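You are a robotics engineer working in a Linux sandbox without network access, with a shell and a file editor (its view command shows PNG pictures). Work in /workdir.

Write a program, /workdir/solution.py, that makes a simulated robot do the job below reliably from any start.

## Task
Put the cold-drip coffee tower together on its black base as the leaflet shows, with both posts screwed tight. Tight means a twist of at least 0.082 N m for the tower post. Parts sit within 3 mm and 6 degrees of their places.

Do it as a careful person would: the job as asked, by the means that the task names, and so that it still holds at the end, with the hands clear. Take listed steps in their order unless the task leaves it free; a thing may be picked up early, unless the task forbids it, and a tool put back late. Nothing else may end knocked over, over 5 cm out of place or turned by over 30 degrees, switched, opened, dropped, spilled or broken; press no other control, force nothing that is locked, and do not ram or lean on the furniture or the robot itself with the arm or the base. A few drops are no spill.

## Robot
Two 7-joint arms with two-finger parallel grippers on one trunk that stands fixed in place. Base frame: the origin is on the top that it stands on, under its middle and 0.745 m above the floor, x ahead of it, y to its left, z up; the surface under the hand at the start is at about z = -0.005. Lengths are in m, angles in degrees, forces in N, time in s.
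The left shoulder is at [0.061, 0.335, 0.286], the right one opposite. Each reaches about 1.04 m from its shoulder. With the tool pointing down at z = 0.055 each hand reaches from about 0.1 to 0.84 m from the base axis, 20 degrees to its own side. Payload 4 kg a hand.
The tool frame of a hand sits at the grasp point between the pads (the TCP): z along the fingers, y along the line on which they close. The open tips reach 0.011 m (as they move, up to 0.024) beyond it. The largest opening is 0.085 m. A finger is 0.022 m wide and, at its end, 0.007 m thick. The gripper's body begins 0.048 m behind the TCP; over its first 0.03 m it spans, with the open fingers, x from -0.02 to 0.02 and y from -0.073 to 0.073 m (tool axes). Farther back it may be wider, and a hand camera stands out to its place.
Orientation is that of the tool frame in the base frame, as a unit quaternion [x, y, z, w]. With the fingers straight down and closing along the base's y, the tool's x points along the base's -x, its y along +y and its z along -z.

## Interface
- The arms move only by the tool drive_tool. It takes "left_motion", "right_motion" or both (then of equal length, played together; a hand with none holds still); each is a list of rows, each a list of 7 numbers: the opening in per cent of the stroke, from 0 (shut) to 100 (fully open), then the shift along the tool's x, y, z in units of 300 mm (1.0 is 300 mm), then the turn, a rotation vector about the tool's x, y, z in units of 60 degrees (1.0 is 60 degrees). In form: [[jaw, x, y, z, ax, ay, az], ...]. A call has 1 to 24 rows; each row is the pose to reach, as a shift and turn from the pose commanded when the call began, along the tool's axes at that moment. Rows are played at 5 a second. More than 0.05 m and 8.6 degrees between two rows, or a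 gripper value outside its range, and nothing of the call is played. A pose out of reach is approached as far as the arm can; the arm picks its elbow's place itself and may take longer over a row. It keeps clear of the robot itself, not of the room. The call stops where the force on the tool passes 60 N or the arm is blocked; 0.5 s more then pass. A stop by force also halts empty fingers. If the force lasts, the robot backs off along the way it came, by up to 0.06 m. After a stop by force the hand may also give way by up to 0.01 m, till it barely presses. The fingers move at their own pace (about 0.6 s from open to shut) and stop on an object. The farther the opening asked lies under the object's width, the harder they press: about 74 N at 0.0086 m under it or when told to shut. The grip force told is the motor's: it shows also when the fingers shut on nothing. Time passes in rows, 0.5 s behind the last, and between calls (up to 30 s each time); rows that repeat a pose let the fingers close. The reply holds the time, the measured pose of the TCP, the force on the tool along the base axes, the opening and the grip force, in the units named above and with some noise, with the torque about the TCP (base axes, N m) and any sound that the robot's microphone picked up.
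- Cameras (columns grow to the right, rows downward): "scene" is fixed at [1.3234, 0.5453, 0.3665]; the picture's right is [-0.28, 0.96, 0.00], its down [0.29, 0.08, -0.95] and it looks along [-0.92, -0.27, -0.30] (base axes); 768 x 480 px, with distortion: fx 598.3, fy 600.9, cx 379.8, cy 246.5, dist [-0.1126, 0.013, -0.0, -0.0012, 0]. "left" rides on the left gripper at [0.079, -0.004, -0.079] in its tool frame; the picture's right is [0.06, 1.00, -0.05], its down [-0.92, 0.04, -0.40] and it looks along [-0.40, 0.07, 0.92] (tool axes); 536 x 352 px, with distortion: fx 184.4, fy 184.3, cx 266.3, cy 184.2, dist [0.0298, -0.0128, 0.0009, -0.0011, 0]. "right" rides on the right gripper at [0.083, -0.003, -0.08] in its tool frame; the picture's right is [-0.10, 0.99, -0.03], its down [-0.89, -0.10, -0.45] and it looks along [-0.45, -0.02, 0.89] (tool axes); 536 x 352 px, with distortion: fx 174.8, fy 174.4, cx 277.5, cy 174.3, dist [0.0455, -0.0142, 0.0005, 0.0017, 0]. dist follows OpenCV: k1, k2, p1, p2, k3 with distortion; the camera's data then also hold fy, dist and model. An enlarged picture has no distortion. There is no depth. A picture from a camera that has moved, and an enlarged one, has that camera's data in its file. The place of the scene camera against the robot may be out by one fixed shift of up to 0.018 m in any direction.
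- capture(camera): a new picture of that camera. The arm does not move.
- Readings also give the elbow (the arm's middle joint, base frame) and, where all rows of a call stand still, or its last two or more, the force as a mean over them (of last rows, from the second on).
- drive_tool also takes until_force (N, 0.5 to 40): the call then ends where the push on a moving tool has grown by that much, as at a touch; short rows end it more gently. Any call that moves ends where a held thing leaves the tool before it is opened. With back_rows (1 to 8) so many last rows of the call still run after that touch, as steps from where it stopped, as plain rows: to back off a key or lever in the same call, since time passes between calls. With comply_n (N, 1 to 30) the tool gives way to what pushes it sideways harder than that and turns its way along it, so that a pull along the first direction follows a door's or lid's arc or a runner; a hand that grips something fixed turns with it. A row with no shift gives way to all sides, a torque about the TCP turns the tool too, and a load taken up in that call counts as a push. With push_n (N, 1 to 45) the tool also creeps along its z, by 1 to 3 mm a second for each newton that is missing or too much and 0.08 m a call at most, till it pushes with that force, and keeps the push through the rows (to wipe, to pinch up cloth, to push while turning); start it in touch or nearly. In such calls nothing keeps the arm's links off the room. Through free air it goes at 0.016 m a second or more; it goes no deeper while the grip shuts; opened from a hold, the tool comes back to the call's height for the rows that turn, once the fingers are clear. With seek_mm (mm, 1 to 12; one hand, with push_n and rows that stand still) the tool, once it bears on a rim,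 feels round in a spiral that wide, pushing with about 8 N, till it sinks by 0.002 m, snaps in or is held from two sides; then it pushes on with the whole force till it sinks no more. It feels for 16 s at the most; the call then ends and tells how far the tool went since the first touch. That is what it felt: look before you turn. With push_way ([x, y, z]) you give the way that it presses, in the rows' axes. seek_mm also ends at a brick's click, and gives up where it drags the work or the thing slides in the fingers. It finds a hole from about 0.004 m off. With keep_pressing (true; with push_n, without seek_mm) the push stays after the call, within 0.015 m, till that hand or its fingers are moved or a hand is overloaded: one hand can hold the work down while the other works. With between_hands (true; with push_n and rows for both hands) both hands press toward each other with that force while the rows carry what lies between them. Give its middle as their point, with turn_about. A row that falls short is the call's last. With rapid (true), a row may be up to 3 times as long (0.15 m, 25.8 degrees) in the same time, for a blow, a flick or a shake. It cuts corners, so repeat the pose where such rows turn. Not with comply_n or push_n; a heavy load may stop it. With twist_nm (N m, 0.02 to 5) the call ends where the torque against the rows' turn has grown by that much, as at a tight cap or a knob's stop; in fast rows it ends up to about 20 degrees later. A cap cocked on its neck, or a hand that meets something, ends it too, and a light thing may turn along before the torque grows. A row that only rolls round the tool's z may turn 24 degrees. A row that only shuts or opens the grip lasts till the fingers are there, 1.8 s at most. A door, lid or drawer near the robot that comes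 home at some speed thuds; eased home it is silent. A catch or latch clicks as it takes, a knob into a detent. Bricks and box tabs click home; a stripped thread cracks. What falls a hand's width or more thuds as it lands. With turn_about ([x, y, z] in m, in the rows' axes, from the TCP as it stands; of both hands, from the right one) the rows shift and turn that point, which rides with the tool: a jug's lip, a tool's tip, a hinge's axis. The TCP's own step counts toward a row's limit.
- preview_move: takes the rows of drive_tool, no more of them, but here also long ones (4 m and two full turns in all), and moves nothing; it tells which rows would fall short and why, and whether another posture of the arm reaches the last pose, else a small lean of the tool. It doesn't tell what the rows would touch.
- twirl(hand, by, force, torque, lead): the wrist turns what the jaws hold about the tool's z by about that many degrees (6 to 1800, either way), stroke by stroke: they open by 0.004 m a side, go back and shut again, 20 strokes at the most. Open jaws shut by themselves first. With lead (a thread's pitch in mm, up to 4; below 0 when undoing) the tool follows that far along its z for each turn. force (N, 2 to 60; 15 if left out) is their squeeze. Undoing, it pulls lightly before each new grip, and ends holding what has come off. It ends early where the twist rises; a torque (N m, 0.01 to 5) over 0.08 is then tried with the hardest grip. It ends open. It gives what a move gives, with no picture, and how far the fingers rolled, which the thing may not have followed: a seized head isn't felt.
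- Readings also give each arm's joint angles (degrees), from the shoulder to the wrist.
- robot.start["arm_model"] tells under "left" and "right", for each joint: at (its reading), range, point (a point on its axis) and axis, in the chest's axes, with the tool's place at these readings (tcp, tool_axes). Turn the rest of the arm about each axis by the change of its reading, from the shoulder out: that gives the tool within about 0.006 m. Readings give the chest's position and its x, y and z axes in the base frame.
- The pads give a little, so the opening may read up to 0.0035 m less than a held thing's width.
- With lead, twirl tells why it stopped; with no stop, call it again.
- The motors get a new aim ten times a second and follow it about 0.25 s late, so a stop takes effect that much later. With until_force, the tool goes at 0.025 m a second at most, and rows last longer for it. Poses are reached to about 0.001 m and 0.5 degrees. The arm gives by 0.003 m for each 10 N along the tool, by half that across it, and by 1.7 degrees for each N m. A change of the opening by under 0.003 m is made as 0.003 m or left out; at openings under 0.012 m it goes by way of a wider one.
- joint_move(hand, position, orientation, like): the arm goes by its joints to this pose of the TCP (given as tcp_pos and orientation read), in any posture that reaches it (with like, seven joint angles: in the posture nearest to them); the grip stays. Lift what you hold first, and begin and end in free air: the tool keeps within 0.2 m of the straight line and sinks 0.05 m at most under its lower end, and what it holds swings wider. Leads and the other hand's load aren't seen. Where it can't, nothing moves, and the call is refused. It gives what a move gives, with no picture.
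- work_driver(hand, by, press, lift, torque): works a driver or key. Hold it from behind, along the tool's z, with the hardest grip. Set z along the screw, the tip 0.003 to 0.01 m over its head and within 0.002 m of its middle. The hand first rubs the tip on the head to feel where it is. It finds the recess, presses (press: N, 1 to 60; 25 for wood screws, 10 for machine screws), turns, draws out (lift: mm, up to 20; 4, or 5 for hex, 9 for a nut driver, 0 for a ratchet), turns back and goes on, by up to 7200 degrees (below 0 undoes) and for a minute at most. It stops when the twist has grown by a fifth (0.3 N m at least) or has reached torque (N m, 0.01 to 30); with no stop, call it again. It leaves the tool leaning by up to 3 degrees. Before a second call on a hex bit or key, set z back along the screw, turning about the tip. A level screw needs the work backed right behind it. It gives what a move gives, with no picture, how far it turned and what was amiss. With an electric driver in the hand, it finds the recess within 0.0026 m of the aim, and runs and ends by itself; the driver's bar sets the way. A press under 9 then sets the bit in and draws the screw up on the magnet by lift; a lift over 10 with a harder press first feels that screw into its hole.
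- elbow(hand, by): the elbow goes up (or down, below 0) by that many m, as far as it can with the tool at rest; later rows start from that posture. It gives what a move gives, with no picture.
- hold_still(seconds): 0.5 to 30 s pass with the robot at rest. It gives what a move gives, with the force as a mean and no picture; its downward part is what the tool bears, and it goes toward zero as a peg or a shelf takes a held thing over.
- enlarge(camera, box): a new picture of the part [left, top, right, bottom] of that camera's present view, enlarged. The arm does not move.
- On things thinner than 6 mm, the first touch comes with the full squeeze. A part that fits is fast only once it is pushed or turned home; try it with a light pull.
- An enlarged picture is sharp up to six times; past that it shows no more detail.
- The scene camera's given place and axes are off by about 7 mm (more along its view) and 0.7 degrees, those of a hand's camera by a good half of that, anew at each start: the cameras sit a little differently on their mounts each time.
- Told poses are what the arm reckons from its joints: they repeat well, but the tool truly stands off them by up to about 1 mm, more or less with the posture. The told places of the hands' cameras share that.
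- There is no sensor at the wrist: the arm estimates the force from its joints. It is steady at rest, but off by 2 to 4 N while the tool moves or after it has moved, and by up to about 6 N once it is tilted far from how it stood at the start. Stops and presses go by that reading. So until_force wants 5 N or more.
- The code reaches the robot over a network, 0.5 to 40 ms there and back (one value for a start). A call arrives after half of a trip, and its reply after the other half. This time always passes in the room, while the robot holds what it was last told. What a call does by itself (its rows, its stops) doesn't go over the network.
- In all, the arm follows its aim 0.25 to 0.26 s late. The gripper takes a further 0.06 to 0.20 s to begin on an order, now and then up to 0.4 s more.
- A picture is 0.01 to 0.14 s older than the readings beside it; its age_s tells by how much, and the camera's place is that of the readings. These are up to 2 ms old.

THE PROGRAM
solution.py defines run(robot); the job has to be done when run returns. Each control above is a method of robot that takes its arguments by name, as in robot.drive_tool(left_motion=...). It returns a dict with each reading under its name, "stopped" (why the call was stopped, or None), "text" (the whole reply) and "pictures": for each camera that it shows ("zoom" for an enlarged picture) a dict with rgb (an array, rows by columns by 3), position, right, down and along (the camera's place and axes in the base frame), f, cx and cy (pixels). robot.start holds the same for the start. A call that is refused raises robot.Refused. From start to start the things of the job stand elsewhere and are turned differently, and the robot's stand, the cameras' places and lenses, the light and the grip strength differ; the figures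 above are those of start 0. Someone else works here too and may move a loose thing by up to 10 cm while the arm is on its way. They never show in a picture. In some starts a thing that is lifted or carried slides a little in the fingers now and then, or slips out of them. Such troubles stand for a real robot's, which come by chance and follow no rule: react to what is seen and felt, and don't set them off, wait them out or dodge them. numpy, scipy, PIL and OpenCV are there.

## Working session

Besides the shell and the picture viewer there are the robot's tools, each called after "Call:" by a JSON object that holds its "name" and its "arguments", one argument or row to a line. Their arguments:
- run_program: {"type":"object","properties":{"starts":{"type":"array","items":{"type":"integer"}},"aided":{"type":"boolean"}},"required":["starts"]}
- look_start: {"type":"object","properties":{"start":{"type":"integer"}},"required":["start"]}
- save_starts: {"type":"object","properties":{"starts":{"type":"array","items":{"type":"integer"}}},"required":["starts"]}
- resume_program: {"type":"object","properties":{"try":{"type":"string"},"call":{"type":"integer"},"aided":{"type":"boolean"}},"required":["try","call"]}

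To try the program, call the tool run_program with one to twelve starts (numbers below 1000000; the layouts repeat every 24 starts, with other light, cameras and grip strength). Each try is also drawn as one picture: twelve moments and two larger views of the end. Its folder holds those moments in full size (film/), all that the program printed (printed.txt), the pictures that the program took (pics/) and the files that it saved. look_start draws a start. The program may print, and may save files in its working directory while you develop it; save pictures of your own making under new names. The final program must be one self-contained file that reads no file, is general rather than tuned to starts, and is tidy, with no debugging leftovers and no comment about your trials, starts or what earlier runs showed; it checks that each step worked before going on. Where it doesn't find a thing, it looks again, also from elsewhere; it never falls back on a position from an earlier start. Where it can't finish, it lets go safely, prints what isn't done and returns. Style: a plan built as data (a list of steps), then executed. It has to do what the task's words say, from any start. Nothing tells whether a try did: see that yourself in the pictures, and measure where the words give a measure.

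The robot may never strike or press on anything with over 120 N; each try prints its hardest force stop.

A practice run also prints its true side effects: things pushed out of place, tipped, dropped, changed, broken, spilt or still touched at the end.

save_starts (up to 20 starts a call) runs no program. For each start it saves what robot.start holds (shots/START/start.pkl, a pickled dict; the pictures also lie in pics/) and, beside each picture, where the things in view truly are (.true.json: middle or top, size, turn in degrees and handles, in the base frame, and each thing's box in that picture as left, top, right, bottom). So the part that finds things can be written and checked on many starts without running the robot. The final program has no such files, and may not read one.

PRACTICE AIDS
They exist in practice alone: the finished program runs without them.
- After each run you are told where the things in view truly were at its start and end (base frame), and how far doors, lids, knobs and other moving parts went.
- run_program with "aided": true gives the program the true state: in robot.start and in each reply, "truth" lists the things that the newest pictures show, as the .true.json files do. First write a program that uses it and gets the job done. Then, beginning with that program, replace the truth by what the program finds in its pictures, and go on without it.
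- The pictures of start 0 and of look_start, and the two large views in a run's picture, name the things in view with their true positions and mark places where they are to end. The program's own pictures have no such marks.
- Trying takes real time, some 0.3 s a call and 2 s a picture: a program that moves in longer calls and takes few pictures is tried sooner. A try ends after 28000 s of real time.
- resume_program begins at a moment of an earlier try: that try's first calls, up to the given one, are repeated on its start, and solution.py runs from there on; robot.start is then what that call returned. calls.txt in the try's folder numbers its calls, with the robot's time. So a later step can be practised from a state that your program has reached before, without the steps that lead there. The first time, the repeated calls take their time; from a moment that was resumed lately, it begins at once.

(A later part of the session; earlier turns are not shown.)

```bash
cd /workdir && cat src/30_vision.py
```

```text
# ------------------------------------------------------------------ vision

def told_pose(data):
    return pose(np.c_[data["right"], data["down"], data["along"]], data["position"])


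class Picture:
    """An undistorted picture; blockers are the robot's spheres (x, y, z, radius)."""

    def __init__(self, camera, data, blockers):
        self.camera, self.told, self.blockers = camera, told_pose(data), blockers
        self.f, self.centre = data["f"], np.array([data["cx"], data["cy"]])
        self.rgb = data["rgb"]
        self.size = np.array(self.rgb.shape[1::-1])
        self.covered = data.get("covered", np.ones(self.rgb.shape[:2], bool))
        self.nudge = np.eye(4)
        self._tones = None

    @property
    def pose(self):
        return self.told @ self.camera.fix @ self.nudge

    @property
    def eye(self):
        return self.pose[:3, 3]

    @property
    def tones(self):
        """The picture, smoothed and with its shadows lifted."""
        if self._tones is None:
            self._tones = cv2.GaussianBlur(20 * np.sqrt(self.rgb.astype(np.float32) + 12), (0, 0), 0.7)
        return self._tones

    def pixels(self, points):
        seen = within(self.pose, points)
        return seen[..., :2] / np.maximum(seen[..., 2:], 1e-3) * self.f + self.centre

    def shows(self, points, others=()):
        """Which points lie in the picture, hidden neither by the robot nor by others."""
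        eye, pixels = self.eye, self.pixels(points)
        shown = ((pixels > 3) & (pixels < self.size - 4)).all(1)
        shown[shown] = self.covered[tuple(pixels[shown, ::-1].astype(int).T)]
        if shown.any():
            sight, centres = points[shown] - eye, self.blockers[:, :3] - eye
            along = unit(sight) @ centres.T
            nearest = np.clip(along, 0, norm(sight)[:, None])
            apart = dot(centres, centres) - 2 * along * nearest + nearest ** 2
            shown[shown] = (apart > (self.blockers[:, 3] + 1.5 * MM) ** 2).all(1)
        for other in others:
            shown[shown] = ~other.hides(points[shown], eye)
        return shown

    def sample(self, image, pixels):
        flat = pixels.reshape(len(pixels), -1, 2).astype(np.float32)
        values = cv2.remap(image, flat, None, cv2.INTER_LINEAR, borderMode=cv2.BORDER_REPLICATE)
        return values.reshape(pixels.shape[:-1] + (-1,))

    def grain(self, blur, known):
        """Edges that no known thing explains, blurred, as complex numbers of twice their normal's angle."""
        smooth = cv2.GaussianBlur(self.tones, (0, 0), 0.7)
        slope = cv2.Scharr(smooth, -1, 1, 0) / 32 + 1j * cv2.Scharr(smooth, -1, 0, 1) / 32
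        field = (slope ** 2).mean(2)
        free = np.ones(field.shape, np.uint8)
        for thing in known:
            points, tangents, _ = thing.outline(self.eye, 3000)
            dashes = self.pixels(points[:, None] + tangents[:, None] * [[-MM], [MM]])
            cv2.polylines(free, list(np.round(dashes[self.shows(points)]).astype(np.int32)), False, 0, 4)
        field *= free / (np.abs(field) + 2.5 ** 2)
        parts = cv2.GaussianBlur(np.dstack([field.real, field.imag]), (0, 0), blur)
        return parts.view(np.complex64)[..., 0] * self.covered


Trace = namedtuple("Trace", "picture points weight normals pixels across depth offsets strength")
Fit = namedtuple("Fit", "thing score seen traces")


def trace(thing, picture, reach, others, most):
    """Look for edges to both sides of the thing's outline, up to reach away."""
    points, tangents, weight = thing.outline(picture.eye, most)
    weight = weight / weight.sum()
    shown = picture.shows(points, others) & (norm(np.cross(tangents, unit(points - picture.eye))) > 0.15)
    if shown.sum() < 8:
        return None
    points, tangents, weight = points[shown], tangents[shown], weight[shown]
    pixels = picture.pixels(points)
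    along = picture.pixels(points + MM * tangents) - pixels
    across = unit(along)[:, ::-1] * (1, -1)
    normals = unit(np.cross(tangents, points - picture.eye))
    depth = MM / dot(picture.pixels(points + MM * normals) - pixels, across)
    normals, depth = normals * np.sign(depth)[:, None], np.abs(depth)
    span = int(reach / np.median(depth)) + 3
    steps = np.arange(-span, span + 1)
    along = unit(along) * np.clip(0.7 * norm(along), 1.2, 3.0)[:, None]
    grid = (pixels[:, None, None] + steps[:, None, None] * across[:, None, None]
            + np.linspace(-1, 1, 5)[:, None] * along[:, None, None])
    tones = picture.sample(picture.tones, grid).mean(2)
    slope = np.sqrt(((tones[:, 2:] - tones[:, :-2]) ** 2).mean(2)) / 2
    before, here, after = slope[:, :-2], slope[:, 1:-1], slope[:, 2:]
    strength = here ** 2 / (here ** 2 + 1.6 ** 2) * (0.7 + 0.3 * here / (here + 8))
    strength *= (here > before) & (here >= after)
    offsets = steps[2:-2] + (after - before) / np.maximum(2 * (2 * here - before - after), 1e-6)
    best = np.argsort(-strength, axis=1)[:, :int(np.clip(reach / MM + 1, 3, 8))]
    strength, offsets = (np.take_along_axis(a, best, 1) for a in (strength, offsets))
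    offsets = np.where(strength > 0, offsets, 0) * depth[:, None]
    return Trace(picture, points, weight, normals, pixels, across, depth, offsets, strength)


def levers(normals, arms):
    """How far edges move along their normals for a shift and for a turn."""
    return np.c_[normals, np.cross(arms, normals)]


def match(traces, pivot, slack, doubt, starts, lean):
    """The step about pivot, in units of slack, that lays the traces on edges.

    slack is a 6 x 6 matrix whose columns are the expected steps, lean is the
    step already made, and each picture may be out by about doubt.
    """
    blocks = []
    for k, t in enumerate(traces):
        own = np.zeros((len(t.points), 2 * len(traces)))
        own[:, 2 * k:2 * k + 2] = t.across * doubt
        blocks.append(np.c_[levers(t.normals, t.points - pivot) @ slack, own])
    effect = np.vstack(blocks)
    weight, depth = (np.concatenate([getattr(t, name) for t in traces]) for name in ("weight", "depth"))
    count = min(t.offsets.shape[1] for t in traces)
    offsets, strength = (np.vstack([getattr(t, name)[:, :count] for t in traces]).T.astype(np.float32)
                         for name in ("offsets", "strength"))
    fine = np.hypot(0.2 * MM, 0.6 * depth)
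    lean = np.r_[lean, np.zeros(2 * len(traces))]
    steps = np.random.default_rng(0).normal(size=(25 * starts, len(lean)))
    steps[0], steps[:, 6:] = 0, 0

    def agreement(width):
        miss = offsets - (steps @ effect.T).astype(np.float32)[:, None]
        return strength * np.exp(np.maximum(-0.5 * (miss / width.astype(np.float32)) ** 2, -30))

    def ranked(width):
        merit = agreement(width).max(1) @ weight / weight.sum()
        return np.argsort(0.002 * dot(steps + lean, steps + lean) - merit)

    wide = np.clip(0.3 * np.sqrt((effect ** 2).sum(1).mean()), 0.5 * MM, 2.5 * MM) if starts > 1 else 0.4 * MM
    steps = steps[np.r_[0, ranked(np.hypot(fine, wide))[:starts - 1]]]
    for extra in np.r_[np.geomspace(max(wide, doubt), 0.15 * MM, 8), 0, 0, 0]:
        width = np.hypot(fine, extra)
        share = agreement(width) ** 2
        share /= share.sum(1, keepdims=True) + 0.02
        share *= (30 * weight / np.hypot(fine, extra / 2) ** 2).astype(np.float32)
        stiff = (effect.T * share.sum(1)[:, None]) @ effect + np.eye(len(lean))
        steps = np.linalg.solve(stiff, ((share * offsets).sum(1) @ effect - lean)[..., None])[..., 0]
    steps = steps[ranked(fine)[:1]]
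    share = agreement(1.4 * fine)[0]
    cuts = np.cumsum([len(t.points) for t in traces])[:-1]
    found = np.split(np.take_along_axis(offsets, share.argmax(0)[None], 0)[0], cuts)
    return steps[0, :6], [t._replace(offsets=o, strength=s)
                          for t, o, s in zip(traces, found, np.split(share.max(0), cuts))]


def fit(thing, pictures, shifts, turns, frame=None, others=(), doubt=0.3 * MM, starts=10, most=300):
    """Fit the thing's pose to the pictures.

    shifts (mm) and turns (degrees) tell by how much it may be off, along and
    about the axes of frame.  The score tells which share of the visible
    outline lies on edges, and seen how many whole outlines were visible.
    """
    frame = pose(at=thing.middle) if frame is None else frame
    slack = np.kron(np.eye(2), frame[:3, :3]) * np.r_[np.multiply(shifts, MM), np.multiply(turns, DEG)]
    arm = norm(thing.middle - frame[:3, 3]) + thing.extent
    reach = 2 * np.hypot(max(shifts) * MM, 0.7 * arm * max(turns) * DEG) + 2 * doubt + MM
    lean, traces = np.zeros(6), []
    for reach, starts in ((min(reach, 25 * MM), starts), (2 * MM + 2 * doubt, 1)):
        traces = [t for t in (trace(thing, p, reach, others, most) for p in pictures) if t]
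        if not traces:
            return Fit(thing, 0.0, 0.0, [])
        step, traces = match(traces, frame[:3, 3], slack, doubt, starts, lean)
        traces = [t._replace(points=within(thing.pose, t.points) / thing.scale) for t in traces]
        moved = nudged(frame, slack @ step)
        thing, frame, lean = thing.at(moved @ inv(frame) @ thing.pose), moved, lean + step
    seen = sum(t.weight.sum() for t in traces)
    return Fit(thing, sum(t.weight @ t.strength for t in traces) / seen, seen, traces)


def adjust(fits, anchors):
    """Refine the cameras' mounts, the things' poses and their common scale together.

    anchors are fits of the fingers, which tie each camera to its hand.
    """
    things = [f.thing for f in fits]
    pictures = list(dict.fromkeys(t.picture for f in fits for t in f.traces))
    cameras = list(dict.fromkeys(t.picture.camera for f in fits + anchors for t in f.traces))
    columns = {item: np.arange(6 * k, 6 * k + 6) for k, item in enumerate(things + pictures + cameras)}
    size = 6 * len(columns) + 1
    for width in (10, 3, 1, 0.5, 0.3, 0.3):
        stiff, pull = np.zeros((size, size)), np.zeros(size)
        stiff[-1, -1] = 0.04 ** -2
        priors = [(t, np.zeros(6), [20] * 3 + [10] * 3) for t in things]
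        priors += [(t, step_between(aligned(t.pose, UP), t.pose), [20, 20, 20, 0.02, 0.02, 10])
                   for t in things if t.kind == "base"]
        priors += [(p, step_between(np.eye(4), p.nudge), [0.5] * 3 + [0.06] * 3) for p in pictures]
        priors += [(c, step_between(np.eye(4), c.fix), c.doubt) for c in cameras]
        for item, off, spread in priors:
            firm = (np.multiply(spread, [MM] * 3 + [DEG] * 3)) ** -2.0
            if item in pictures:
                firm /= 1 + firm @ off ** 2 / 12
            stiff[columns[item], columns[item]] += firm
            pull[columns[item]] -= firm * off
        for k, f in enumerate(fits + anchors):
            for t in (t for t in f.traces if t.strength.mean() > 0.7 * f.score):
                view, points = t.picture.pose, apply(f.thing.pose, t.points * f.thing.scale)
                miss = t.offsets - dot(t.picture.pixels(points) - t.pixels, t.across) * t.depth
                arms = points - f.thing.pose[:3, 3]
                own = -levers(t.normals @ view[:3, :3], within(view, points))
                effect, where = own, columns[t.picture.camera]
                if k < len(fits):
                    effect = np.c_[effect, levers(t.normals, arms), own, dot(t.normals, arms)]
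                    where = np.r_[where, columns[f.thing], columns[t.picture], size - 1]
                weight = 30 * t.weight * t.strength / (1 + (miss / (width * MM)) ** 2)
                weight /= (0.2 * MM) ** 2 + (0.6 * t.depth) ** 2
                stiff[np.ix_(where, where)] += (effect.T * weight) @ effect
                pull[where] += (effect.T * weight) @ miss
        step = np.linalg.solve(stiff, pull)
        for thing in things:
            thing.pose, thing.scale = nudged(thing.pose, step[columns[thing]]), thing.scale * (1 + step[-1])
        for picture in pictures:
            picture.nudge = picture.nudge @ nudged(np.eye(4), step[columns[picture]])
        for camera in cameras:
            camera.fix = camera.fix @ nudged(np.eye(4), step[columns[camera]])


def colour(found):
    """The logarithm of a fitted thing's median colour."""
    colours = []
    for t in found.traces:
        middle = t.picture.pixels(found.thing.middle)
        spots = middle + (t.pixels - middle) * np.array([0.3, 0.55, 0.75, 0.88])[:, None, None]
        colours.append(np.median(t.picture.sample(t.picture.rgb, spots), axis=(0, 1)))
    return np.log(np.median(colours, axis=0) + 4)


def grains(pictures, middle, blur, known=()):
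    """The unexplained edges of each picture, blurred by that length at the middle."""
    return {p: p.grain(max(1.5, blur * p.f / norm(p.eye - middle)), known) for p in pictures}


def search(things, edges, patches, pitch, count):
    """Slide each thing level over square patches; return the count best places.

    things stand at x = y = 0, edges are from grains, and patches are (x, y, half width).
    """
    found = []
    for x, y, half in patches:
        ticks = np.arange(-half - pitch / 2, half + pitch, pitch)
        slides = np.stack(np.meshgrid(ticks, ticks, [0.0], indexing="ij"), -1).reshape(-1, 3)
        probes = np.array([x, y, things[0].middle[2]]) + slides[::len(ticks) + 3]
        views = [p for p in edges if p.shows(probes).mean() > 0.25]
        for thing in things:
            thing = thing.at(shift(x, y) @ thing.pose)
            total, seen = np.zeros(len(slides)), np.full(len(slides), 0.7)
            for picture in views:
                points, tangents, weight = thing.outline(picture.eye, 48)
                along = unit(picture.pixels(points + MM * tangents) - picture.pixels(points))
                wanted = -(along[:, 0] - 1j * along[:, 1]) ** 2 * weight / weight.sum()
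                view = picture.pose
                a, b, c = (within(view, points).T.astype(np.float32)[:, None]
                           + (slides @ view[:3, :3]).T.astype(np.float32)[..., None])
                c = np.float32(picture.f) / np.maximum(c, 0.01)
                columns = np.clip(a * c + np.float32(picture.centre[0] + 0.5), 0, picture.size[0] - 1)
                rows = np.clip(b * c + np.float32(picture.centre[1] + 0.5), 0, picture.size[1] - 1)
                values = edges[picture].take(rows.astype(int) * picture.size[0] + columns.astype(int))
                total += (values @ wanted.astype(np.complex64)).real
                seen += (values != 0) @ weight / weight.sum()
            merit = (total / seen).reshape(len(ticks), -1)
            peaks = merit == ndimage.maximum_filter(merit, 3, mode="constant", cval=np.inf)
            found += [(merit.flat[k], thing, slides[k]) for k in np.flatnonzero(peaks & (merit > 0.02))]
    best = []
    for _, thing, slide in sorted(found, key=lambda item: -item[0]):
        thing = thing.at(shift(*slide) @ thing.pose)
        if all(norm(thing.middle - other.middle) > 12 * MM or angle(thing.axis, other.axis) > 40
               for other in best):
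            best.append(thing)
            if len(best) == count:
                break
    return best
```

```bash
cd /workdir && cat src/40_arms.py src/50_routes.py
```

```text
# ----------------------------------------------------------------- cameras

class Camera:
    """One of the robot's cameras; fix corrects its told pose."""

    def __init__(self, rig, name):
        self.rig, self.name, self.lens = rig, name, rig.robot.start["pictures"][name]
        self.arm = rig.arms.get(name)
        self.mount = (inv(self.arm.tool) if self.arm else np.eye(4)) @ told_pose(self.lens)
        self.size = np.array(self.lens["rgb"].shape[1::-1])
        self.fix = np.eye(4)
        self.doubt = [3] * 3 + [0.4] * 3 if self.arm else [12] * 3 + [0.7] * 3

    @property
    def pose(self):
        return (self.arm.tool if self.arm else np.eye(4)) @ self.mount @ self.fix

    def pixels(self, points, view=None):
        """Where points fall in the plain picture, with its distortion."""
        seen = within(self.pose if view is None else view, points)
        flat = seen[:, :2] / np.maximum(seen[:, 2:], norm(seen[:, :2])[:, None] / 2)
        square, lens = dot(flat, flat)[:, None], self.lens
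        bend = 1 + lens["dist"][0] * square + lens["dist"][1] * square ** 2
        return flat * bend * (lens["f"], lens["fy"]) + (lens["cx"], lens["cy"])

    def covers(self, points, view=None):
        pixels = self.pixels(points, view)
        return ((pixels > 0) & (pixels < self.size)).all(1)

    def _enlarge(self, middle, zoom):
        half = self.size / (2 * np.clip(zoom, 1.02, 6))
        middle = np.clip(middle, half, self.size - half)
        box = [int(round(v)) for v in np.r_[middle - half, middle + half]]
        shot = self.rig.robot.enlarge(camera=self.name, box=box)["pictures"]["zoom"]
        if self.arm:
            self.arm.tool = told_pose(shot) @ inv(self.mount)
        return shot

    def blockers(self):
        spheres = np.vstack(COLUMNS + [arm.spheres() for arm in self.rig.arms.values()])
        return spheres[norm(spheres[:, :3] - self.pose[:3, 3]) > spheres[:, 3] + 15 * MM]

    def first_picture(self):
        """The picture from the start, freed of its distortion."""
        lens = self.lens
        bent, plain = (np.array([(lens["f"], 0, lens["cx"]), (0, fy, lens["cy"]), (0, 0, 1)])
                       for fy in (lens["fy"], lens["f"]))
        rgb = cv2.undistort(lens["rgb"], bent, np.array(lens["dist"]), None, plain)
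        return Picture(self, dict(lens, rgb=rgb), self.blockers())

    def close_up(self, points, margin=8 * MM):
        """An enlarged picture of the points and a margin round them."""
        pixels = self.pixels((points + np.r_[np.eye(3), -np.eye(3)][:, None] * margin).reshape(-1, 3))
        low, high = np.clip([pixels.min(0), pixels.max(0)], 0, self.size)
        return Picture(self, self._enlarge((low + high) / 2, min(self.size / (high - low + 1))), self.blockers())

    def mosaic(self, points, tiles=3):
        """One picture put together from the enlarged tiles that hold the points."""
        cells = (self.pixels(points[self.covers(points)]) / self.size * tiles).astype(int)
        cells, counts = np.unique(cells, axis=0, return_counts=True)
        shots = [self._enlarge((cell + 0.5) * self.size / tiles, 0.92 * tiles)
                 for cell in cells[counts > 0.015 * counts.sum()]] or [self._enlarge(self.size / 2, 1)]
        f = max(shot["f"] for shot in shots)
        spans = np.array([(np.array([(0, 0), shot["rgb"].shape[1::-1]]) - (shot["cx"], shot["cy"])) * f / shot["f"]
                          for shot in shots])
        low = spans[:, 0].min(0)
        size = [int(v) for v in spans[:, 1].max(0) - low]
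        total = np.zeros(size[::-1] + [4], np.float32)
        for shot, span in zip(shots, spans):
            inner = np.pad(np.ones(np.subtract(shot["rgb"].shape[:2], 2), np.uint8), 1)
            fade = cv2.distanceTransform(inner, cv2.DIST_L1, 3)[..., None]
            total += cv2.warpAffine(np.dstack([shot["rgb"] * fade, fade]),
                                    np.c_[np.eye(2) * f / shot["f"], span[0] - low], size)
        rgb = np.round(total[..., :3] / np.maximum(total[..., 3:], 1e-3)).astype(np.uint8)
        covered = ndimage.minimum_filter(total[..., 3] > 0, 11, mode="constant")
        return Picture(self, dict(shots[0], f=f, cx=-low[0], cy=-low[1], rgb=rgb, covered=covered), self.blockers())


# -------------------------------------------------------------------- arms

STROKE = 85 * MM
UPPER_ARM, FOREARM, HAND = 0.4208, 0.3143, 0.3095


def chain(start, end, radius, count):
    """Spheres (x, y, z, radius) along a line."""
    centres = np.moveaxis(np.linspace(start, end, count), 0, -2)
    return np.concatenate([centres, np.full(centres.shape[:-1] + (1,), radius)], -1)


def carried(poses, spheres):
    """Spheres given in the pose or poses, in the outer frame."""
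    centres = apply(poses, spheres[:, :3])
    return np.concatenate([centres, np.broadcast_to(spheres[:, 3:], centres.shape[:-1] + (1,))], -1)


COLUMNS = [chain((0, 0, 0.03), (0, 0, 0.1), 0.075, 2), chain((0, 0, 0.15), (-0.08, 0, 0.9), 0.035, 16),
           chain((0.06, 0.33, 0), (0.06, 0.33, 0.29), 0.055, 8),
           chain((0.06, -0.33, 0), (0.06, -0.33, 0.29), 0.055, 8)]


def finger_tip(width):
    """How far the tips stand beyond the TCP at this opening; the fingers swing on links."""
    return np.sqrt((57 * MM) ** 2 - (width / 2 - 5.5 * MM) ** 2) - 32.4 * MM


def finger_spheres(width):
    gap, tip = width / MM / 2, finger_tip(width) / MM
    side = np.vstack([chain((x, gap + 3.5, tip - 3.5), (x, gap + 3.5, tip - 34), 3.5, 7) for x in (-7.5, -2.5, 2.5, 7.5)]
                     + [chain((x, gap + 10, tip - 10), (x, gap + 10, tip - 38), 3.5, 6) for x in (-6, 0, 6)])
    return np.vstack([side, side * (1, -1, 1, 1)]) * MM


def body_spheres(width, lens):
    """The hand behind its fingers; lens is its camera's pose in the tool frame."""
    gap, tip = width / MM / 2, finger_tip(width) / MM
    camera = lens[:3, 3] / MM - 21 * lens[:3, 2]
    rim = np.arange(18, 180, 36) * DEG
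    side = np.vstack(
        [chain((x, gap + 16, tip - 47), (x, gap + 26, tip - 51), 7, 2) for x in (-7, 7)]
        + [chain((x, gap + 27, tip - 58), (x, 56 + 0.22 * gap, -66 - 0.52 * gap), 7, 4) for x in (-6, 6)]
        + [chain((0.65 * x, gap + 8, tip - 44), (x, 13, -80), 7, 6) for x in (-12.5, 0, 12.5)]
        + [chain((-5, y, -59), (5, y, -59), 10, 2) for y in (5, 15)]
        + [chain((x, 12, -155), (x, 34, -155), 14, 2) for x in (48, 66)]
        + [chain((x, 12, -93), (x, 12, -117), 8, 3) for x in (-37, -48)]
        + [chain((0, 8, -80), (0, 27, -87), 16, 2), chain((-48, 0, -93), (-48, 0, -117), 8, 3),
           np.c_[28 * np.cos(rim), 28 * np.sin(rim), np.full(5, -113), np.full(5, 11)]])
    middle = [chain((0, 0, -140), (0, 0, -220), 40, 4), chain((0, 0, -260), (0, 0, -310), 52, 3),
              chain((40, 0, -124), camera, 7, 5), np.r_[camera, 20]]
    return np.vstack([side, side * (1, -1, 1, 1)] + middle) * MM


class Arm:
    """One arm: its newest readings, its kinematics and its plain moves."""

    def __init__(self, rig, name):
        self.rig, self.name = rig, name
        start = rig.robot.start
        model = start["arm_model"][name]
        self.shoulder = np.add(start["chest position"], np.multiply(model["point"][0], (1, 1, 0)))
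        self.sense = -np.sign(model["axis"][0][2])
        side = np.sign(self.shoulder[1])
        self.home = shift(0.27, 0.62 * side, 0.4) @ turn("z", -120 * side) @ turn("y", 180)
        self.read(start)
        self.opening = min(self.width, STROKE)
        self.held = None

    def read(self, reply):
        axes = Rotation.from_quat(reply[self.name + "_orientation"]).as_matrix()
        self.tool = pose(axes, reply[self.name + "_tcp_pos"])
        self.joints = np.array(reply[self.name + "_joint angles"])
        self.elbow = np.array(reply[self.name + "_elbow"])
        self.width = reply[self.name + "_grip_width"]
        self.force = np.array(reply.get(self.name + "_mean force", reply[self.name + "_wrist_force"]))

    @property
    def camera(self):
        return self.rig.cameras[self.name]

    @property
    def load(self):
        """The held thing, where it is now."""
        return self.held.at(self.tool @ self.held.pose)

    def posture(self, tools):
        """Joint angles with the elbow up, the elbow's place, and how many degrees are to spare."""
        wrist = tools[..., :3, 3] - HAND * tools[..., :3, 2] - self.shoulder
        heading, out = np.arctan2(wrist[..., 1], wrist[..., 0]) / DEG, norm(wrist[..., :2])
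        fold = np.clip((dot(wrist, wrist) - UPPER_ARM ** 2 - FOREARM ** 2) / (2 * UPPER_ARM * FOREARM), -1, 1)
        bend = np.arccos(fold) / DEG
        lean = (np.arctan2(out, wrist[..., 2])
                - np.arctan2(FOREARM * np.sin(bend * DEG), UPPER_ARM + FOREARM * fold)) / DEG
        hand = turn("y", -lean - bend) @ turn("z", -heading) @ tools @ turn("z", 180)
        way = np.where(hand[..., 0, 2] < 0, -1, 1)
        swivel = np.arctan2(way * hand[..., 1, 2], way * hand[..., 0, 2]) / DEG
        nod = way * np.arccos(np.clip(hand[..., 2, 2], -1, 1)) / DEG
        roll = np.arctan2(way * hand[..., 2, 1], -way * hand[..., 2, 0]) / DEG
        joints = np.stack([-self.sense * heading, lean, 0 * lean, bend, self.sense * swivel, nod, self.sense * roll], -1)
        spare = np.min([bend - 12, 141 - bend, 112 - abs(nod), 165 - abs(roll), 115 - abs(heading),
                        (out - 0.17) * 200], axis=0)
        elbow = self.shoulder + UPPER_ARM * (turn("z", heading) @ turn("y", lean))[..., :3, 2]
        return joints, elbow, spare

    def forward(self, joints):
        """The tool's poses for such joint angles as posture gives."""
        heading, lean, _, bend, swivel, nod, roll = np.moveaxis(joints, -1, 0)
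        return (shift(*self.shoulder) @ turn("z", -self.sense * heading) @ turn("y", lean) @ shift(z=UPPER_ARM)
                @ turn("y", bend) @ shift(z=FOREARM) @ turn("z", self.sense * swivel) @ turn("y", nod)
                @ shift(z=HAND) @ turn("z", self.sense * roll + 180))

    def spheres(self, tools=None, width=None, held=None):
        """Spheres that fill the arm and what it holds, as it stands or at other poses."""
        tools, elbows = (self.tool, self.elbow) if tools is None else (tools, self.posture(tools)[1])
        width = self.width if width is None else width
        hand = [finger_spheres(width), body_spheres(width, self.camera.mount @ self.camera.fix)]
        if held:
            hand.append(np.pad(held.skin(), ((0, 0), (0, 1))))
        wrists = tools[..., :3, 3] - HAND * tools[..., :3, 2]
        return np.concatenate([carried(tools, np.vstack(hand)), chain(wrists, elbows, 0.05, 7),
                               chain(elbows, (elbows + self.shoulder) / 2, 0.055, 4)], -2)

    def follow(self, poses, **options):
        """Go through the poses, one for each row; returns why the move was stopped, if it was."""
        jaw = float(np.clip(100 * self.opening / STROKE, 0, 100))
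        units = np.r_[[0.3] * 3, [60 * DEG] * 3]
        for batch in np.array_split(poses, (len(poses) + 21) // 22):
            rows = [[jaw] + (step_between(np.eye(4), inv(self.tool) @ p) / units).tolist() for p in batch]
            stopped = self.rig.call("drive_tool", **{self.name + "_motion": rows}, **options)["stopped"]
            if stopped:
                return stopped

    def drive(self, target, stride=30 * MM, rest=0, **options):
        """Go straight to a pose."""
        return self.follow(np.array(list(line(self.tool, target, stride)) + [target] * rest), **options)

    def settle(self, target, tolerance=0.2 * MM, arm=0.05):
        """Creep to a pose until a point that arm away from the TCP is within the tolerance."""
        for _ in range(4):
            off = step_between(self.tool, target)
            note("   off", np.round(off / ([MM] * 3 + [DEG] * 3), 2))
            if max(norm(off[:2]), abs(off[2]) / 2, arm * norm(off[3:])) < tolerance:
                break
            self.drive(target, 10 * MM)

    def grip(self, opening, rest=0):
        self.opening = opening
        return self.drive(self.tool, rest=rest)

    def swing(self, tool):
        """Go to a pose by the joints, ending with the elbow up."""
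        orientation = Rotation.from_matrix(tool[:3, :3]).as_quat().tolist()
        return self.rig.call("joint_move", hand=self.name, position=tool[:3, 3].tolist(),
                             orientation=orientation, like=self.posture(tool)[0].tolist())["stopped"]


class Rig:
    """The robot with its arms and cameras."""

    def __init__(self, robot):
        self.robot = robot
        self.arms = {name: Arm(self, name) for name in ("left", "right")}
        self.cameras = {name: Camera(self, name) for name in ("left", "right", "scene")}

    def other(self, arm):
        return self.arms["left" if arm.name == "right" else "right"]

    def call(self, control, **arguments):
        try:
            reply = getattr(self.robot, control)(**arguments)
        except self.robot.Refused as refusal:
            raise Trouble(f"{control} was refused: {refusal}") from None
        for arm in self.arms.values():
            arm.read(reply)
        return reply


# ------------------------------------------------------------------ routes

FAR = 30 * MM


class Lump:
    """An obstacle made of spheres."""

    def __init__(self, spheres):
        self.centres, self.radii = spheres[:, :3], spheres[:, 3]
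        self.bounds = (self.centres - spheres[:, 3:]).min(0), (self.centres + spheres[:, 3:]).max(0)

    def distance(self, points):
        return (cdist(points, self.centres) - self.radii).min(1)


def robot_lumps(arm):
    """The parts of the robot that this arm has to keep off."""
    other = arm.rig.other(arm)
    wrist = other.tool[:3, 3] - HAND * other.tool[:3, 2]
    hand = carried(other.tool, np.vstack([chain((0, 0, -0.04), (0, 0, -HAND), 0.075, 6), (0.06, 0, -0.12, 0.06)]))
    return [Lump(spheres) for spheres in COLUMNS + [hand, chain(wrist, other.elbow, 0.06, 7)]]


def clearance(spheres, obstacles, floor):
    """The least gap, up to FAR, between each set of spheres and the obstacles or the floor."""
    flat = spheres.reshape(-1, 4)
    centres, reach = flat[:, :3], flat[:, 3:] + FAR
    bottom = flat[:, 2] - flat[:, 3]
    gap = np.minimum(bottom - floor, FAR)
    for obstacle in obstacles:
        low, high = obstacle.bounds
        near = np.flatnonzero(bottom < high[2] + FAR)
        near = near[np.abs(flat[near, 0] - (low[0] + high[0]) / 2) < (high[0] - low[0]) / 2 + reach[near, 0]]
        near = near[(np.abs(centres[near] - (low + high) / 2) < (high - low) / 2 + reach[near]).all(1)]
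        if len(near):
            gap[near] = np.minimum(gap[near], obstacle.distance(centres[near]) - flat[near, 3])
    return gap.reshape(spheres.shape[:-1]).min(-1)


def sweep(arm, stations, stride):
    """Tool poses along straight lines in the joints through the stations."""
    joints = np.vstack([np.linspace(a, b, 40) for a, b in zip(stations, stations[1:])])
    tools = arm.forward(joints)
    turns = norm((tools[1:, :3, :3] - tools[:-1, :3, :3]).reshape(-1, 9)) / np.sqrt(2)
    done = np.r_[0, np.cumsum(np.maximum(norm(np.diff(tools[:, :3, 3], axis=0)), 0.29 * turns))]
    marks = np.linspace(0, done[-1], int(done[-1] / stride) + 2)
    return arm.forward(np.stack([np.interp(marks, done, column) for column in joints.T], -1))


def route(arm, goal, obstacles, floor):
    """Rows of tool poses that lead up, across and down to the goal, clear of everything."""
    obstacles = obstacles + robot_lumps(arm)
    width = arm.width if arm.held else arm.opening

    def gaps(tools):
        return clearance(arm.spheres(tools, width, arm.held), obstacles, floor)

    def heights(end):
        """The poses straight over one end that can be reached from it, with their gaps."""
        tools = shift(z=np.arange(0, 0.4, 0.01)) @ end
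        gap, spare = gaps(tools), arm.posture(tools)[2]
        good = np.cumprod((gap >= min(gap[0] - MM, MM)) & (spare >= min(spare[0] - 1, -3))) > 0
        return [(tools[k], gap[k]) for k in np.flatnonzero(good) if k % 3 == 0 or k == good.sum() - 1]

    detours = np.random.default_rng(0).normal(size=(25, 7)) * (16, 10, 0, 22, 15, 18, 35)
    detours[0] = 0
    ends = list(itertools.product(heights(arm.tool), heights(goal)))
    for margin in (20 * MM, 9 * MM):
        options = []
        for (a, gap_a), (b, gap_b) in ends:
            if min(gap_a, gap_b) > margin:
                first, last = arm.posture(a)[0], arm.posture(b)[0]
                options += [(a[2, 3] + b[2, 3] + 0.004 * norm(detour), a, b, [first, (first + last) / 2 + detour, last])
                            for detour in detours]
        for _, a, b, stations in sorted(options, key=lambda option: option[0])[:900]:
            tools = sweep(arm, stations, 14 * MM)
            spare = arm.posture(tools)[2]
            if spare.min() >= min(spare[0], spare[-1], 0) - 1 and gaps(tools[::4]).min() > margin \
                    and gaps(tools).min() > margin:
                return np.concatenate([line(arm.tool, a, 30 * MM), sweep(arm, stations, 40 * MM),
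                                       [b], line(b, goal, 30 * MM)])
    raise Trouble("there is no free way for the arm")


def vantages(arm, point, distance):
    """Tool poses from which the hand's camera looks at the point from that distance."""
    sights = np.concatenate([[turn("y", 180)]] + [turn("z", np.arange(0, 360, 30)) @ turn("y", 180 - tilt)
                                                  for tilt in (12, 24, 36, 48)])
    from_lens = turn("y", 12) @ shift(*-arm.camera.mount[:3, 3])
    rolls = shift(z=-distance) @ turn("z", np.arange(0, 360, 15)) @ from_lens
    return (shift(*point) @ sights[:, None] @ rolls).reshape(-1, 4, 4)


def nearest_free(arm, tools, wanted, obstacles, floor):
    """Of the poses that the arm can take with room to spare, the one turned most nearly as wanted."""
    tools = tools[arm.posture(tools)[2] > 6]
    tools = tools[np.argsort(norm((tools - wanted)[:, :3, :3].reshape(-1, 9)))]
    for batch in np.array_split(tools, len(tools) // 40 + 1) if len(tools) else ():
        free = clearance(arm.spheres(batch, held=arm.held), obstacles + robot_lumps(arm), floor) > 22 * MM
        if free.any():
            return batch[free][0]
    return None
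```

```bash
cd /workdir && cat src/60_bench.py src/70_grasps.py
```

```text
# ------------------------------------------------------------------- bench

# Each hand's survey: the place looked at along and across the base, and the tool's two leans and roll.
SURVEY = {
    "left": [(-0.05, 0.04, 0, 0, 90), (0, 0.02, 0, 0, -90), (0.25, 0.03, -10, -20, -90), (-0.25, 0.03, 0, 15, -90)],
    "right": [(0.28, 0.05, 10, 0, 90), (0.05, 0, 0, 0, 180), (-0.08, 0, 0, 0, 0), (-0.25, 0.06, 30, 5, 90)],
}
CEILING = 0.28


def grid(xs, ys, zs):
    return np.stack(np.meshgrid(xs, ys, zs), -1).reshape(-1, 3)


def best_of(fits):
    return max(fits, key=lambda found: found.score * min(1, found.seen / 0.2))


class Bench:
    """What is known of the bench, and the ways to look at it and to move over it."""

    def __init__(self, rig):
        self.rig, self.floor = rig, CEILING
        self.fixed, self.loose, self.built = [], [], {}
        self.base = self.mat_colour = None

    def things(self, but=None):
        return [thing for thing in self.fixed + self.loose + list(self.built.values()) if thing is not but]

    def near(self, thing, but=None):
        """The things that may hide this one."""
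        return [other for other in self.things(but or thing) if other.kind not in ("mat", "stick", "leaflet")
                and norm(other.middle - thing.middle) < 0.15 + other.extent]

    def travel(self, arm, goal):
        stopped = arm.follow(route(arm, goal, self.things(), self.floor))
        if stopped:
            raise Trouble(f"the move was stopped: {stopped}")

    def is_parked(self, arm):
        return norm(arm.tool[:3, 3] - arm.home[:3, 3]) < 0.02

    def park(self, arm):
        if not self.is_parked(arm):
            self.travel(arm, arm.home)

    def aim(self, arm, point, distance, wanted):
        """Bring the hand's camera to look at a point, if it can get there."""
        goal = nearest_free(arm, vantages(arm, point, distance), wanted, self.things(), self.floor)
        if goal is not None:
            self.travel(arm, goal)
        return goal is not None

    def area(self, pitch):
        """Points over the mat and the table round it."""
        points = grid(np.arange(0.05, 1.0, pitch), np.arange(-0.65, 0.7, pitch), self.base.pose[2, 3])
        u, v, _ = within(self.base.pose, points).T
        return points[(abs(u) < 0.47 + pitch / 2) & (abs(v - 0.03) < 0.26 + pitch / 2)]

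    def holders(self, base):
        return [Thing(kind, base.pose @ shift(*np.multiply(at, base.scale)), base.scale) for kind, *at in HOLDERS]

    def guess_base(self, pictures):
        """The base, roughly, from pictures of cameras that are not yet calibrated."""
        guesses = [Thing("base", shift(z=0.025) @ turn("z", yaw), 0.96 * MM) for yaw in range(0, 180, 6)]
        patches = [(x, y, 0.2) for x in (0.3, 0.7) for y in (-0.2, 0.2)]
        places = search(guesses, grains(pictures, (0.5, 0, 0), 3 * MM), patches, 8 * MM, 12)
        slack = dict(shifts=(6, 6, 6), turns=(0, 0, 3), doubt=5 * MM)
        rough = best_of(fit(place.at(place.pose @ turn("z", flip)), pictures, **slack)
                        for place in places for flip in (0, 180)).thing
        found = best_of(fit(Thing("base", rough.pose @ turn("z", flip), scale * MM), pictures, **slack)
                        for flip in (0, 180) for scale in (0.9, 0.93, 0.96, 0.99, 1.02))
        mat = fit(self.holders(found.thing)[0], pictures, (3, 3, 3), (0, 0, 1), doubt=5 * MM)
        return found.thing if found.score > 0.4 and mat.score > 0.12 else None

    def find_base(self, pictures):
        table = grid(np.arange(0.1, 0.9, 0.04), np.arange(-0.4, 0.4, 0.04), 0.02)
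        self.base = self.guess_base(pictures)
        for arm in self.rig.arms.values():
            if self.base is None and self.aim(arm, (0.45, 0.3 * arm.shoulder[1], 0.02), 0.46, arm.home):
                pictures = pictures + [arm.camera.mosaic(table)]
                self.park(arm)
                self.base = self.guess_base(pictures)
        if self.base is None:
            raise Trouble("the black base is not to be seen")

    def calibrate(self, pictures, things, anchors, doubts):
        """Fit the base and the things, then the cameras to them, with less doubt each round."""
        things = [self.base] + things
        for doubt in doubts:
            fits = [fit(thing, pictures, [1 + doubt] * 3, (0, 0, 0 if thing.shape.round else 0.3 + doubt / 2),
                        others=self.near(thing), doubt=doubt * MM) for thing in things]
            adjust([found for found in fits if found.score > 0.35 or found is fits[0]], anchors)
            for thing, found in zip(things, fits):
                thing.pose, thing.scale = found.thing.pose, fits[0].thing.scale

    def anchor(self, picture):
        """The fit of a hand's open fingers in a picture of its own camera."""
        pads = Thing("pads", picture.told @ inv(picture.camera.mount) @ shift(y=0.28 * MM), MM)
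        picture.blockers = picture.blockers[:0]
        starts = grid((-3, 0, 3), (-2, 2), (-3, 0, 3)) * MM
        found = best_of(fit(pads.at(pads.pose @ shift(*start)), [picture], (2, 2, 2), (0.3, 0.3, 0.3),
                            doubt=0.02 * MM, starts=20) for start in starts)
        return [found._replace(thing=pads)] if found.score > 0.72 else []

    def survey(self):
        """Look over the whole bench with all cameras."""
        rig, pictures, fingers = self.rig, [], []
        first = [camera.first_picture() for camera in rig.cameras.values()]
        for arm in rig.arms.values():
            arm.drive(shift(z=max(0, CEILING + 0.08 - arm.tool[2, 3])) @ arm.tool)
        for arm in rig.arms.values():
            arm.swing(arm.home)
        room = grid(np.arange(0.1, 0.85, 0.04), np.arange(-0.42, 0.47, 0.04), (0, 0.12, 0.25))
        pictures.append(rig.cameras["scene"].mosaic(room))
        self.find_base(first[:2] + pictures)
        for arm in rig.arms.values():
            for u, v, side, ahead, roll in SURVEY[arm.name]:
                wanted = self.base.pose @ turn("x", side) @ turn("y", ahead) @ turn("z", roll) @ turn("x", 180)
                if self.aim(arm, apply(self.base.pose, np.array([[u, v, 0]]))[0], 0.44, wanted):
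                    if pictures[-1].camera is not arm.camera:
                        fingers.append(arm.camera.close_up(apply(arm.tool, SHAPES["pads"].points * MM)))
                    pictures.append(arm.camera.mosaic(self.area(0.02)))
            self.park(arm)
        self.study(pictures, fingers)

    def study(self, pictures, fingers):
        """Calibrate the cameras and find everything in the survey's pictures."""
        anchors = [found for picture in fingers for found in self.anchor(picture)]
        adjust([], anchors)
        self.calibrate(pictures, [], anchors, (5, 2.5))
        anchors = [found for picture in fingers for found in self.anchor(picture)]
        for doubt in (2, 1.2, 0.7):
            self.calibrate(pictures, self.holders(self.base)[:5], anchors, [doubt])
        self.fixed = [self.base] + self.holders(self.base)
        self.floor = self.base.point(0, 0, TABLE_Z)[2]
        self.mat_colour = colour(fit(self.fixed[1], pictures, (1, 1, 1), (0, 0, 0)))
        self.fixed.append(self.find_leaflet(pictures))
        self.locate([step.kind for step in PLAN], pictures, self.area(0.14))
        self.calibrate(pictures, self.holders(self.base)[:5] + self.loose, anchors, (0.5, 0.3))
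        self.fixed[1:-1] = self.holders(self.base)
        self.loose = [self.settled(thing) for thing in self.loose]

    def level(self, z):
        """A pose at x = y = 0, turned like the base and z of its millimetres over it."""
        return pose(self.base.pose[:3, :3], (0, 0, self.base.point(0, 0, z)[2]))

    def find_leaflet(self, pictures):
        scale, foot = self.base.scale, self.base.point(0, -210, 0)
        guesses = [Thing("leaflet", self.level(TABLE_Z) @ turn("z", yaw) @ turn("x", -60) @ shift(y=-150 * scale), scale)
                   for yaw in range(-20, 21, 2)]
        edges = grains(pictures, foot, 2.5 * MM)
        places = search(guesses, edges, [(*foot[:2], 0.13)], 5 * MM, 2)
        return best_of(fit(place, pictures, (4, 4, 1), (1, 0, 1), frame=pose(self.base.pose[:3, :3], place.middle))
                       for place in places).thing

    def guesses(self, kind, upright):
        """The ways in which a part may stand, or else lean or lie, at x = y = 0."""
        shape, scale = SHAPES[kind], self.base.scale
        if upright and shape.round:
            ways = [(0, 0, z) for z in (MAT_Z, TABLE_Z)]
        elif upright:
            ways = [(yaw, 0, MAT_Z + 12) for yaw in range(0, 180, 6)]
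        elif shape.round:
            ways = [(0, 0, 0)] + [(yaw, 15, MAT_Z) for yaw in range(0, 360, 45)]
            ways += [(yaw, tilt, MAT_Z - 3 + height) for tilt, height in shape.rests()
                     for yaw in np.arange(0, 360 if tilt < 179 else 1, min(20, 900 / shape.extent))]
        else:
            ways = [(yaw, 0, z) for yaw in range(0, 180, 6) for z in (MAT_Z, 3)]
        things = [Thing(kind, self.level(z) @ turn("z", yaw) @ turn("x", tilt), scale) for yaw, tilt, z in ways]
        return [thing.at(shift(*-thing.middle[:2]) @ thing.pose) for thing in things]

    def rating(self, found):
        """About 1 for a true find, by its outline and its colour."""
        if found.seen < 0.25:
            return 0.0
        tint = colour(found) - self.mat_colour
        off = np.abs(np.array([tint.mean(), tint[0] - tint[1]]) - LOOKS[found.thing.kind]) / (0.35, 0.15)
        usual = 0.53 if found.thing.shape.clear else 0.68
        return found.score / usual - min(0.1 * np.maximum(off - 1, 0).sum(), 0.4) - 0.1 / (1 + 2 * found.seen)

    def overlaps(self, thing, depth):
        """Whether the thing would stand deeper than that in a known one, or round it."""
        for other in self.things():
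            if other.kind not in ("mat", "stick") and norm(other.middle - thing.middle) < other.extent + thing.extent:
                inside = min(other.distance(thing.skin()).min(), thing.distance(other.skin()).min()) < -depth
                apart = norm(other.middle - thing.middle) / thing.scale
                if inside or (other.kind in LOOKS and apart < max(other.shape.girth, thing.shape.girth) + 4):
                    return True
        return False

    def refined(self, thing, pictures, but=None):
        """Fit a rough guess again and again while that helps."""
        found, others = Fit(thing, 0.0, 0.0, []), self.near(thing, but)
        lean = min(5, 150 / thing.shape.extent)
        turns = (lean, lean, 0 if thing.shape.round else 2)
        for _ in range(3):
            frame = pose(found.thing.pose[:3, :3], found.thing.middle)
            again = fit(found.thing, pictures, (2.5, 2.5, 2.5), turns, frame, others, starts=6, most=150)
            gain, found = again.score - found.score, best_of([again, found])
            if gain < 0.03 or found.score < 0.27:
                break
        return found

    def settled(self, thing):
        """The thing set plumb, if it is so within what the cameras can tell."""
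        if angle(thing.axis, UP) > 90 / thing.shape.extent:
            return thing
        plumb = thing.at(aligned(thing.pose, UP))
        return plumb.at(shift(*thing.middle - plumb.middle) @ plumb.pose)

    def locate(self, kinds, pictures, spots):
        """Add parts of these kinds, found round the spots, to the loose things; return the kinds left."""
        kinds, rated = list(kinds), []
        patches = [(x, y, 0.07) for x, y, _ in spots]
        for upright, least in ((True, 0.8), (True, 0.8), (False, 0.58)):
            if not kinds:
                break
            edges = grains(pictures, spots.mean(0), (2 if upright else 3) * MM, self.things())
            for kind in dict.fromkeys(kinds):
                pitch = (4 if upright and SHAPES[kind].round else 7) * MM
                places = search(self.guesses(kind, upright), edges, patches, pitch, 20)
                places = [place for place in places if not self.overlaps(place, 6 * MM)][:3 + 2 * kinds.count(kind)]
                fits = [self.refined(place, pictures) for place in places]
                rated += [(self.rating(found), found.thing) for found in fits]
            for rating, thing in sorted(rated, key=lambda item: -item[0]):
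                if rating > least and thing.kind in kinds and not self.overlaps(thing, 3 * MM):
                    kinds.remove(thing.kind)
                    self.loose.append(thing)
                    note("found", thing.kind, rating, upright)
        return kinds


# ------------------------------------------------------------------ grasps

# Where a part may be gripped: half its width there, the height at which the pads
# hold it, the lowest that they reach, and how much worse that is than the best grip.
GRIPS = {
    "post": [(6.6, 211, 193, 0), (9.5, 96, 78, 2)],
    "cork pad": [(28.9, 10.5, 5.8, 0)],
    "tamper": [(13.9, 43, 32, 0)],
    "carafe": [(26.9, 58, 47, 0)],
    "funnel": [(27.9, 15.5, 10, 0)],
    "dark shelf": [(28, 4, -2, 0), (28, 5.5, 1.8, 0.5)],
    "cup": [(27, 56, 45, 0)],
    "basket": [(28, 47.5, 42, 0)],
    "spreader": [(26.9, 14.5, 10, 0)],
    "pale shelf": [(28, 4, -4, 0), (28, 5.5, 1.8, 1)],
    "valve": [(20.8, 43, 34, 0)],
    "knob": [(10.9, 13, 5, 0)],
    "flask": [(28, 73, 62, 0)],
    "lid": [(9.8, 23.5, 17.5, 0)],
}
TILTS = [0] + [way * tilt for tilt in (7, 15, 23, 31, 39, 46, 53, 61, 69) for way in (1, -1)]
REACH_IN, LET_GO = (13 * MM, 7 * MM), 8 * MM

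Grasp = namedtuple("Grasp", "pose width tilt cost")
Choice = namedtuple("Choice", "arm grasp spin opening seat cost")


def grasps(thing):
    """Poses of the tool in the part's frame, the most upright first."""
    options = []
    offsets = [0] if thing.shape.round else [0, -10, 10, -15, 15, -20, 20, -30, 30, -42, 42]
    for (half, hold, low, cost), tilt, offset in itertools.product(GRIPS[thing.kind], TILTS, offsets):
        width, drop = 2 * half * thing.scale, (hold - low) * thing.scale
        sine, cosine = abs(np.sin(tilt * DEG)) + 1e-9, np.cos(tilt * DEG)
        from_side = min(11 * MM, drop / (2 * sine))
        from_tip = min(18 * MM, (drop - from_side * sine) / cosine)
        tool = (shift(offset * thing.scale, 0, hold * thing.scale) @ turn("y", 180 + tilt)
                @ shift(np.sign(tilt) * (11 * MM - from_side), 0, from_tip - finger_tip(width)))
        options.append(Grasp(tool, width, tilt, cost + abs(tilt) / 25 + abs(offset) / 50))
    return sorted(options, key=lambda grasp: grasp.cost)


def spins(thing):
    """The turns about its axis that leave a part as it is."""
    return turn("z", np.arange(0, 360, 10 if thing.shape.round else 180))


def strain(arm, tools, widths, rise, obstacles, floor):
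    """How awkward it is to work at each tool pose and to rise from it; infinite where it cannot be done."""
    joints, _, spare = arm.posture(tools)
    spare = np.minimum(spare, arm.posture(shift(z=rise) @ tools)[2])
    slant = np.abs(tools[:, 2, 1])
    costs, able = np.full(len(tools), np.inf), (spare > 0) & (slant < 0.22)
    if able.any():
        fingers = clearance(carried(tools[able], np.vstack([finger_spheres(w) for w in widths])), obstacles, floor)
        body = clearance(arm.spheres(tools[able], max(widths))[:, len(finger_spheres(0)):],
                         obstacles + robot_lumps(arm)[:len(COLUMNS)], floor)
        cost = (3 * np.exp(-fingers / (2.5 * MM)) + 6 * np.exp(-body / (7 * MM)) + 3 * np.exp(-spare[able] / 8)
                + 6 * slant[able] + np.abs(joints[able, 6]) / 400 + np.abs(joints[able, 4]) / 150)
        costs[able] = np.where((fingers > 0.5 * MM) & (body > 1.5 * MM), cost, np.inf)
    return costs


def choose(bench, thing, seats, rise, most_tilt=90):
    """The least awkward arm and grasp that take the part to one of the seats, given with their costs."""
    obstacles, turns = bench.things(thing), spins(thing)
    best = Choice(None, None, None, None, None, np.inf)
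    for grasp, arm in itertools.product(grasps(thing), bench.rig.arms.values()):
        cost = grasp.cost + 0.3 * bench.is_parked(arm)
        body = carried(thing.pose @ grasp.pose, body_spheres(grasp.width, arm.camera.mount))
        if cost > best.cost or abs(grasp.tilt) > most_tilt or clearance(body, [thing], -1) < 0:
            continue
        picks = np.array([strain(arm, thing.pose @ turns @ grasp.pose, (grasp.width, grasp.width + gap), 0.06,
                                 obstacles, bench.floor) + 1.5 * k for k, gap in enumerate(REACH_IN)])
        cost += picks.min()
        gap, spin = np.unravel_index(picks.argmin(), picks.shape)
        for seat, seat_cost in seats:
            if cost + seat_cost < best.cost:
                sets = strain(arm, seat @ turns @ grasp.pose, (grasp.width, grasp.width + LET_GO), rise,
                              obstacles, bench.floor) + cost + seat_cost
                if sets.min() < best.cost:
                    best = Choice(arm, grasp, turns[spin], grasp.width + REACH_IN[gap],
                                  seat @ turns[sets.argmin()], sets.min())
    return best if best.arm else None
```

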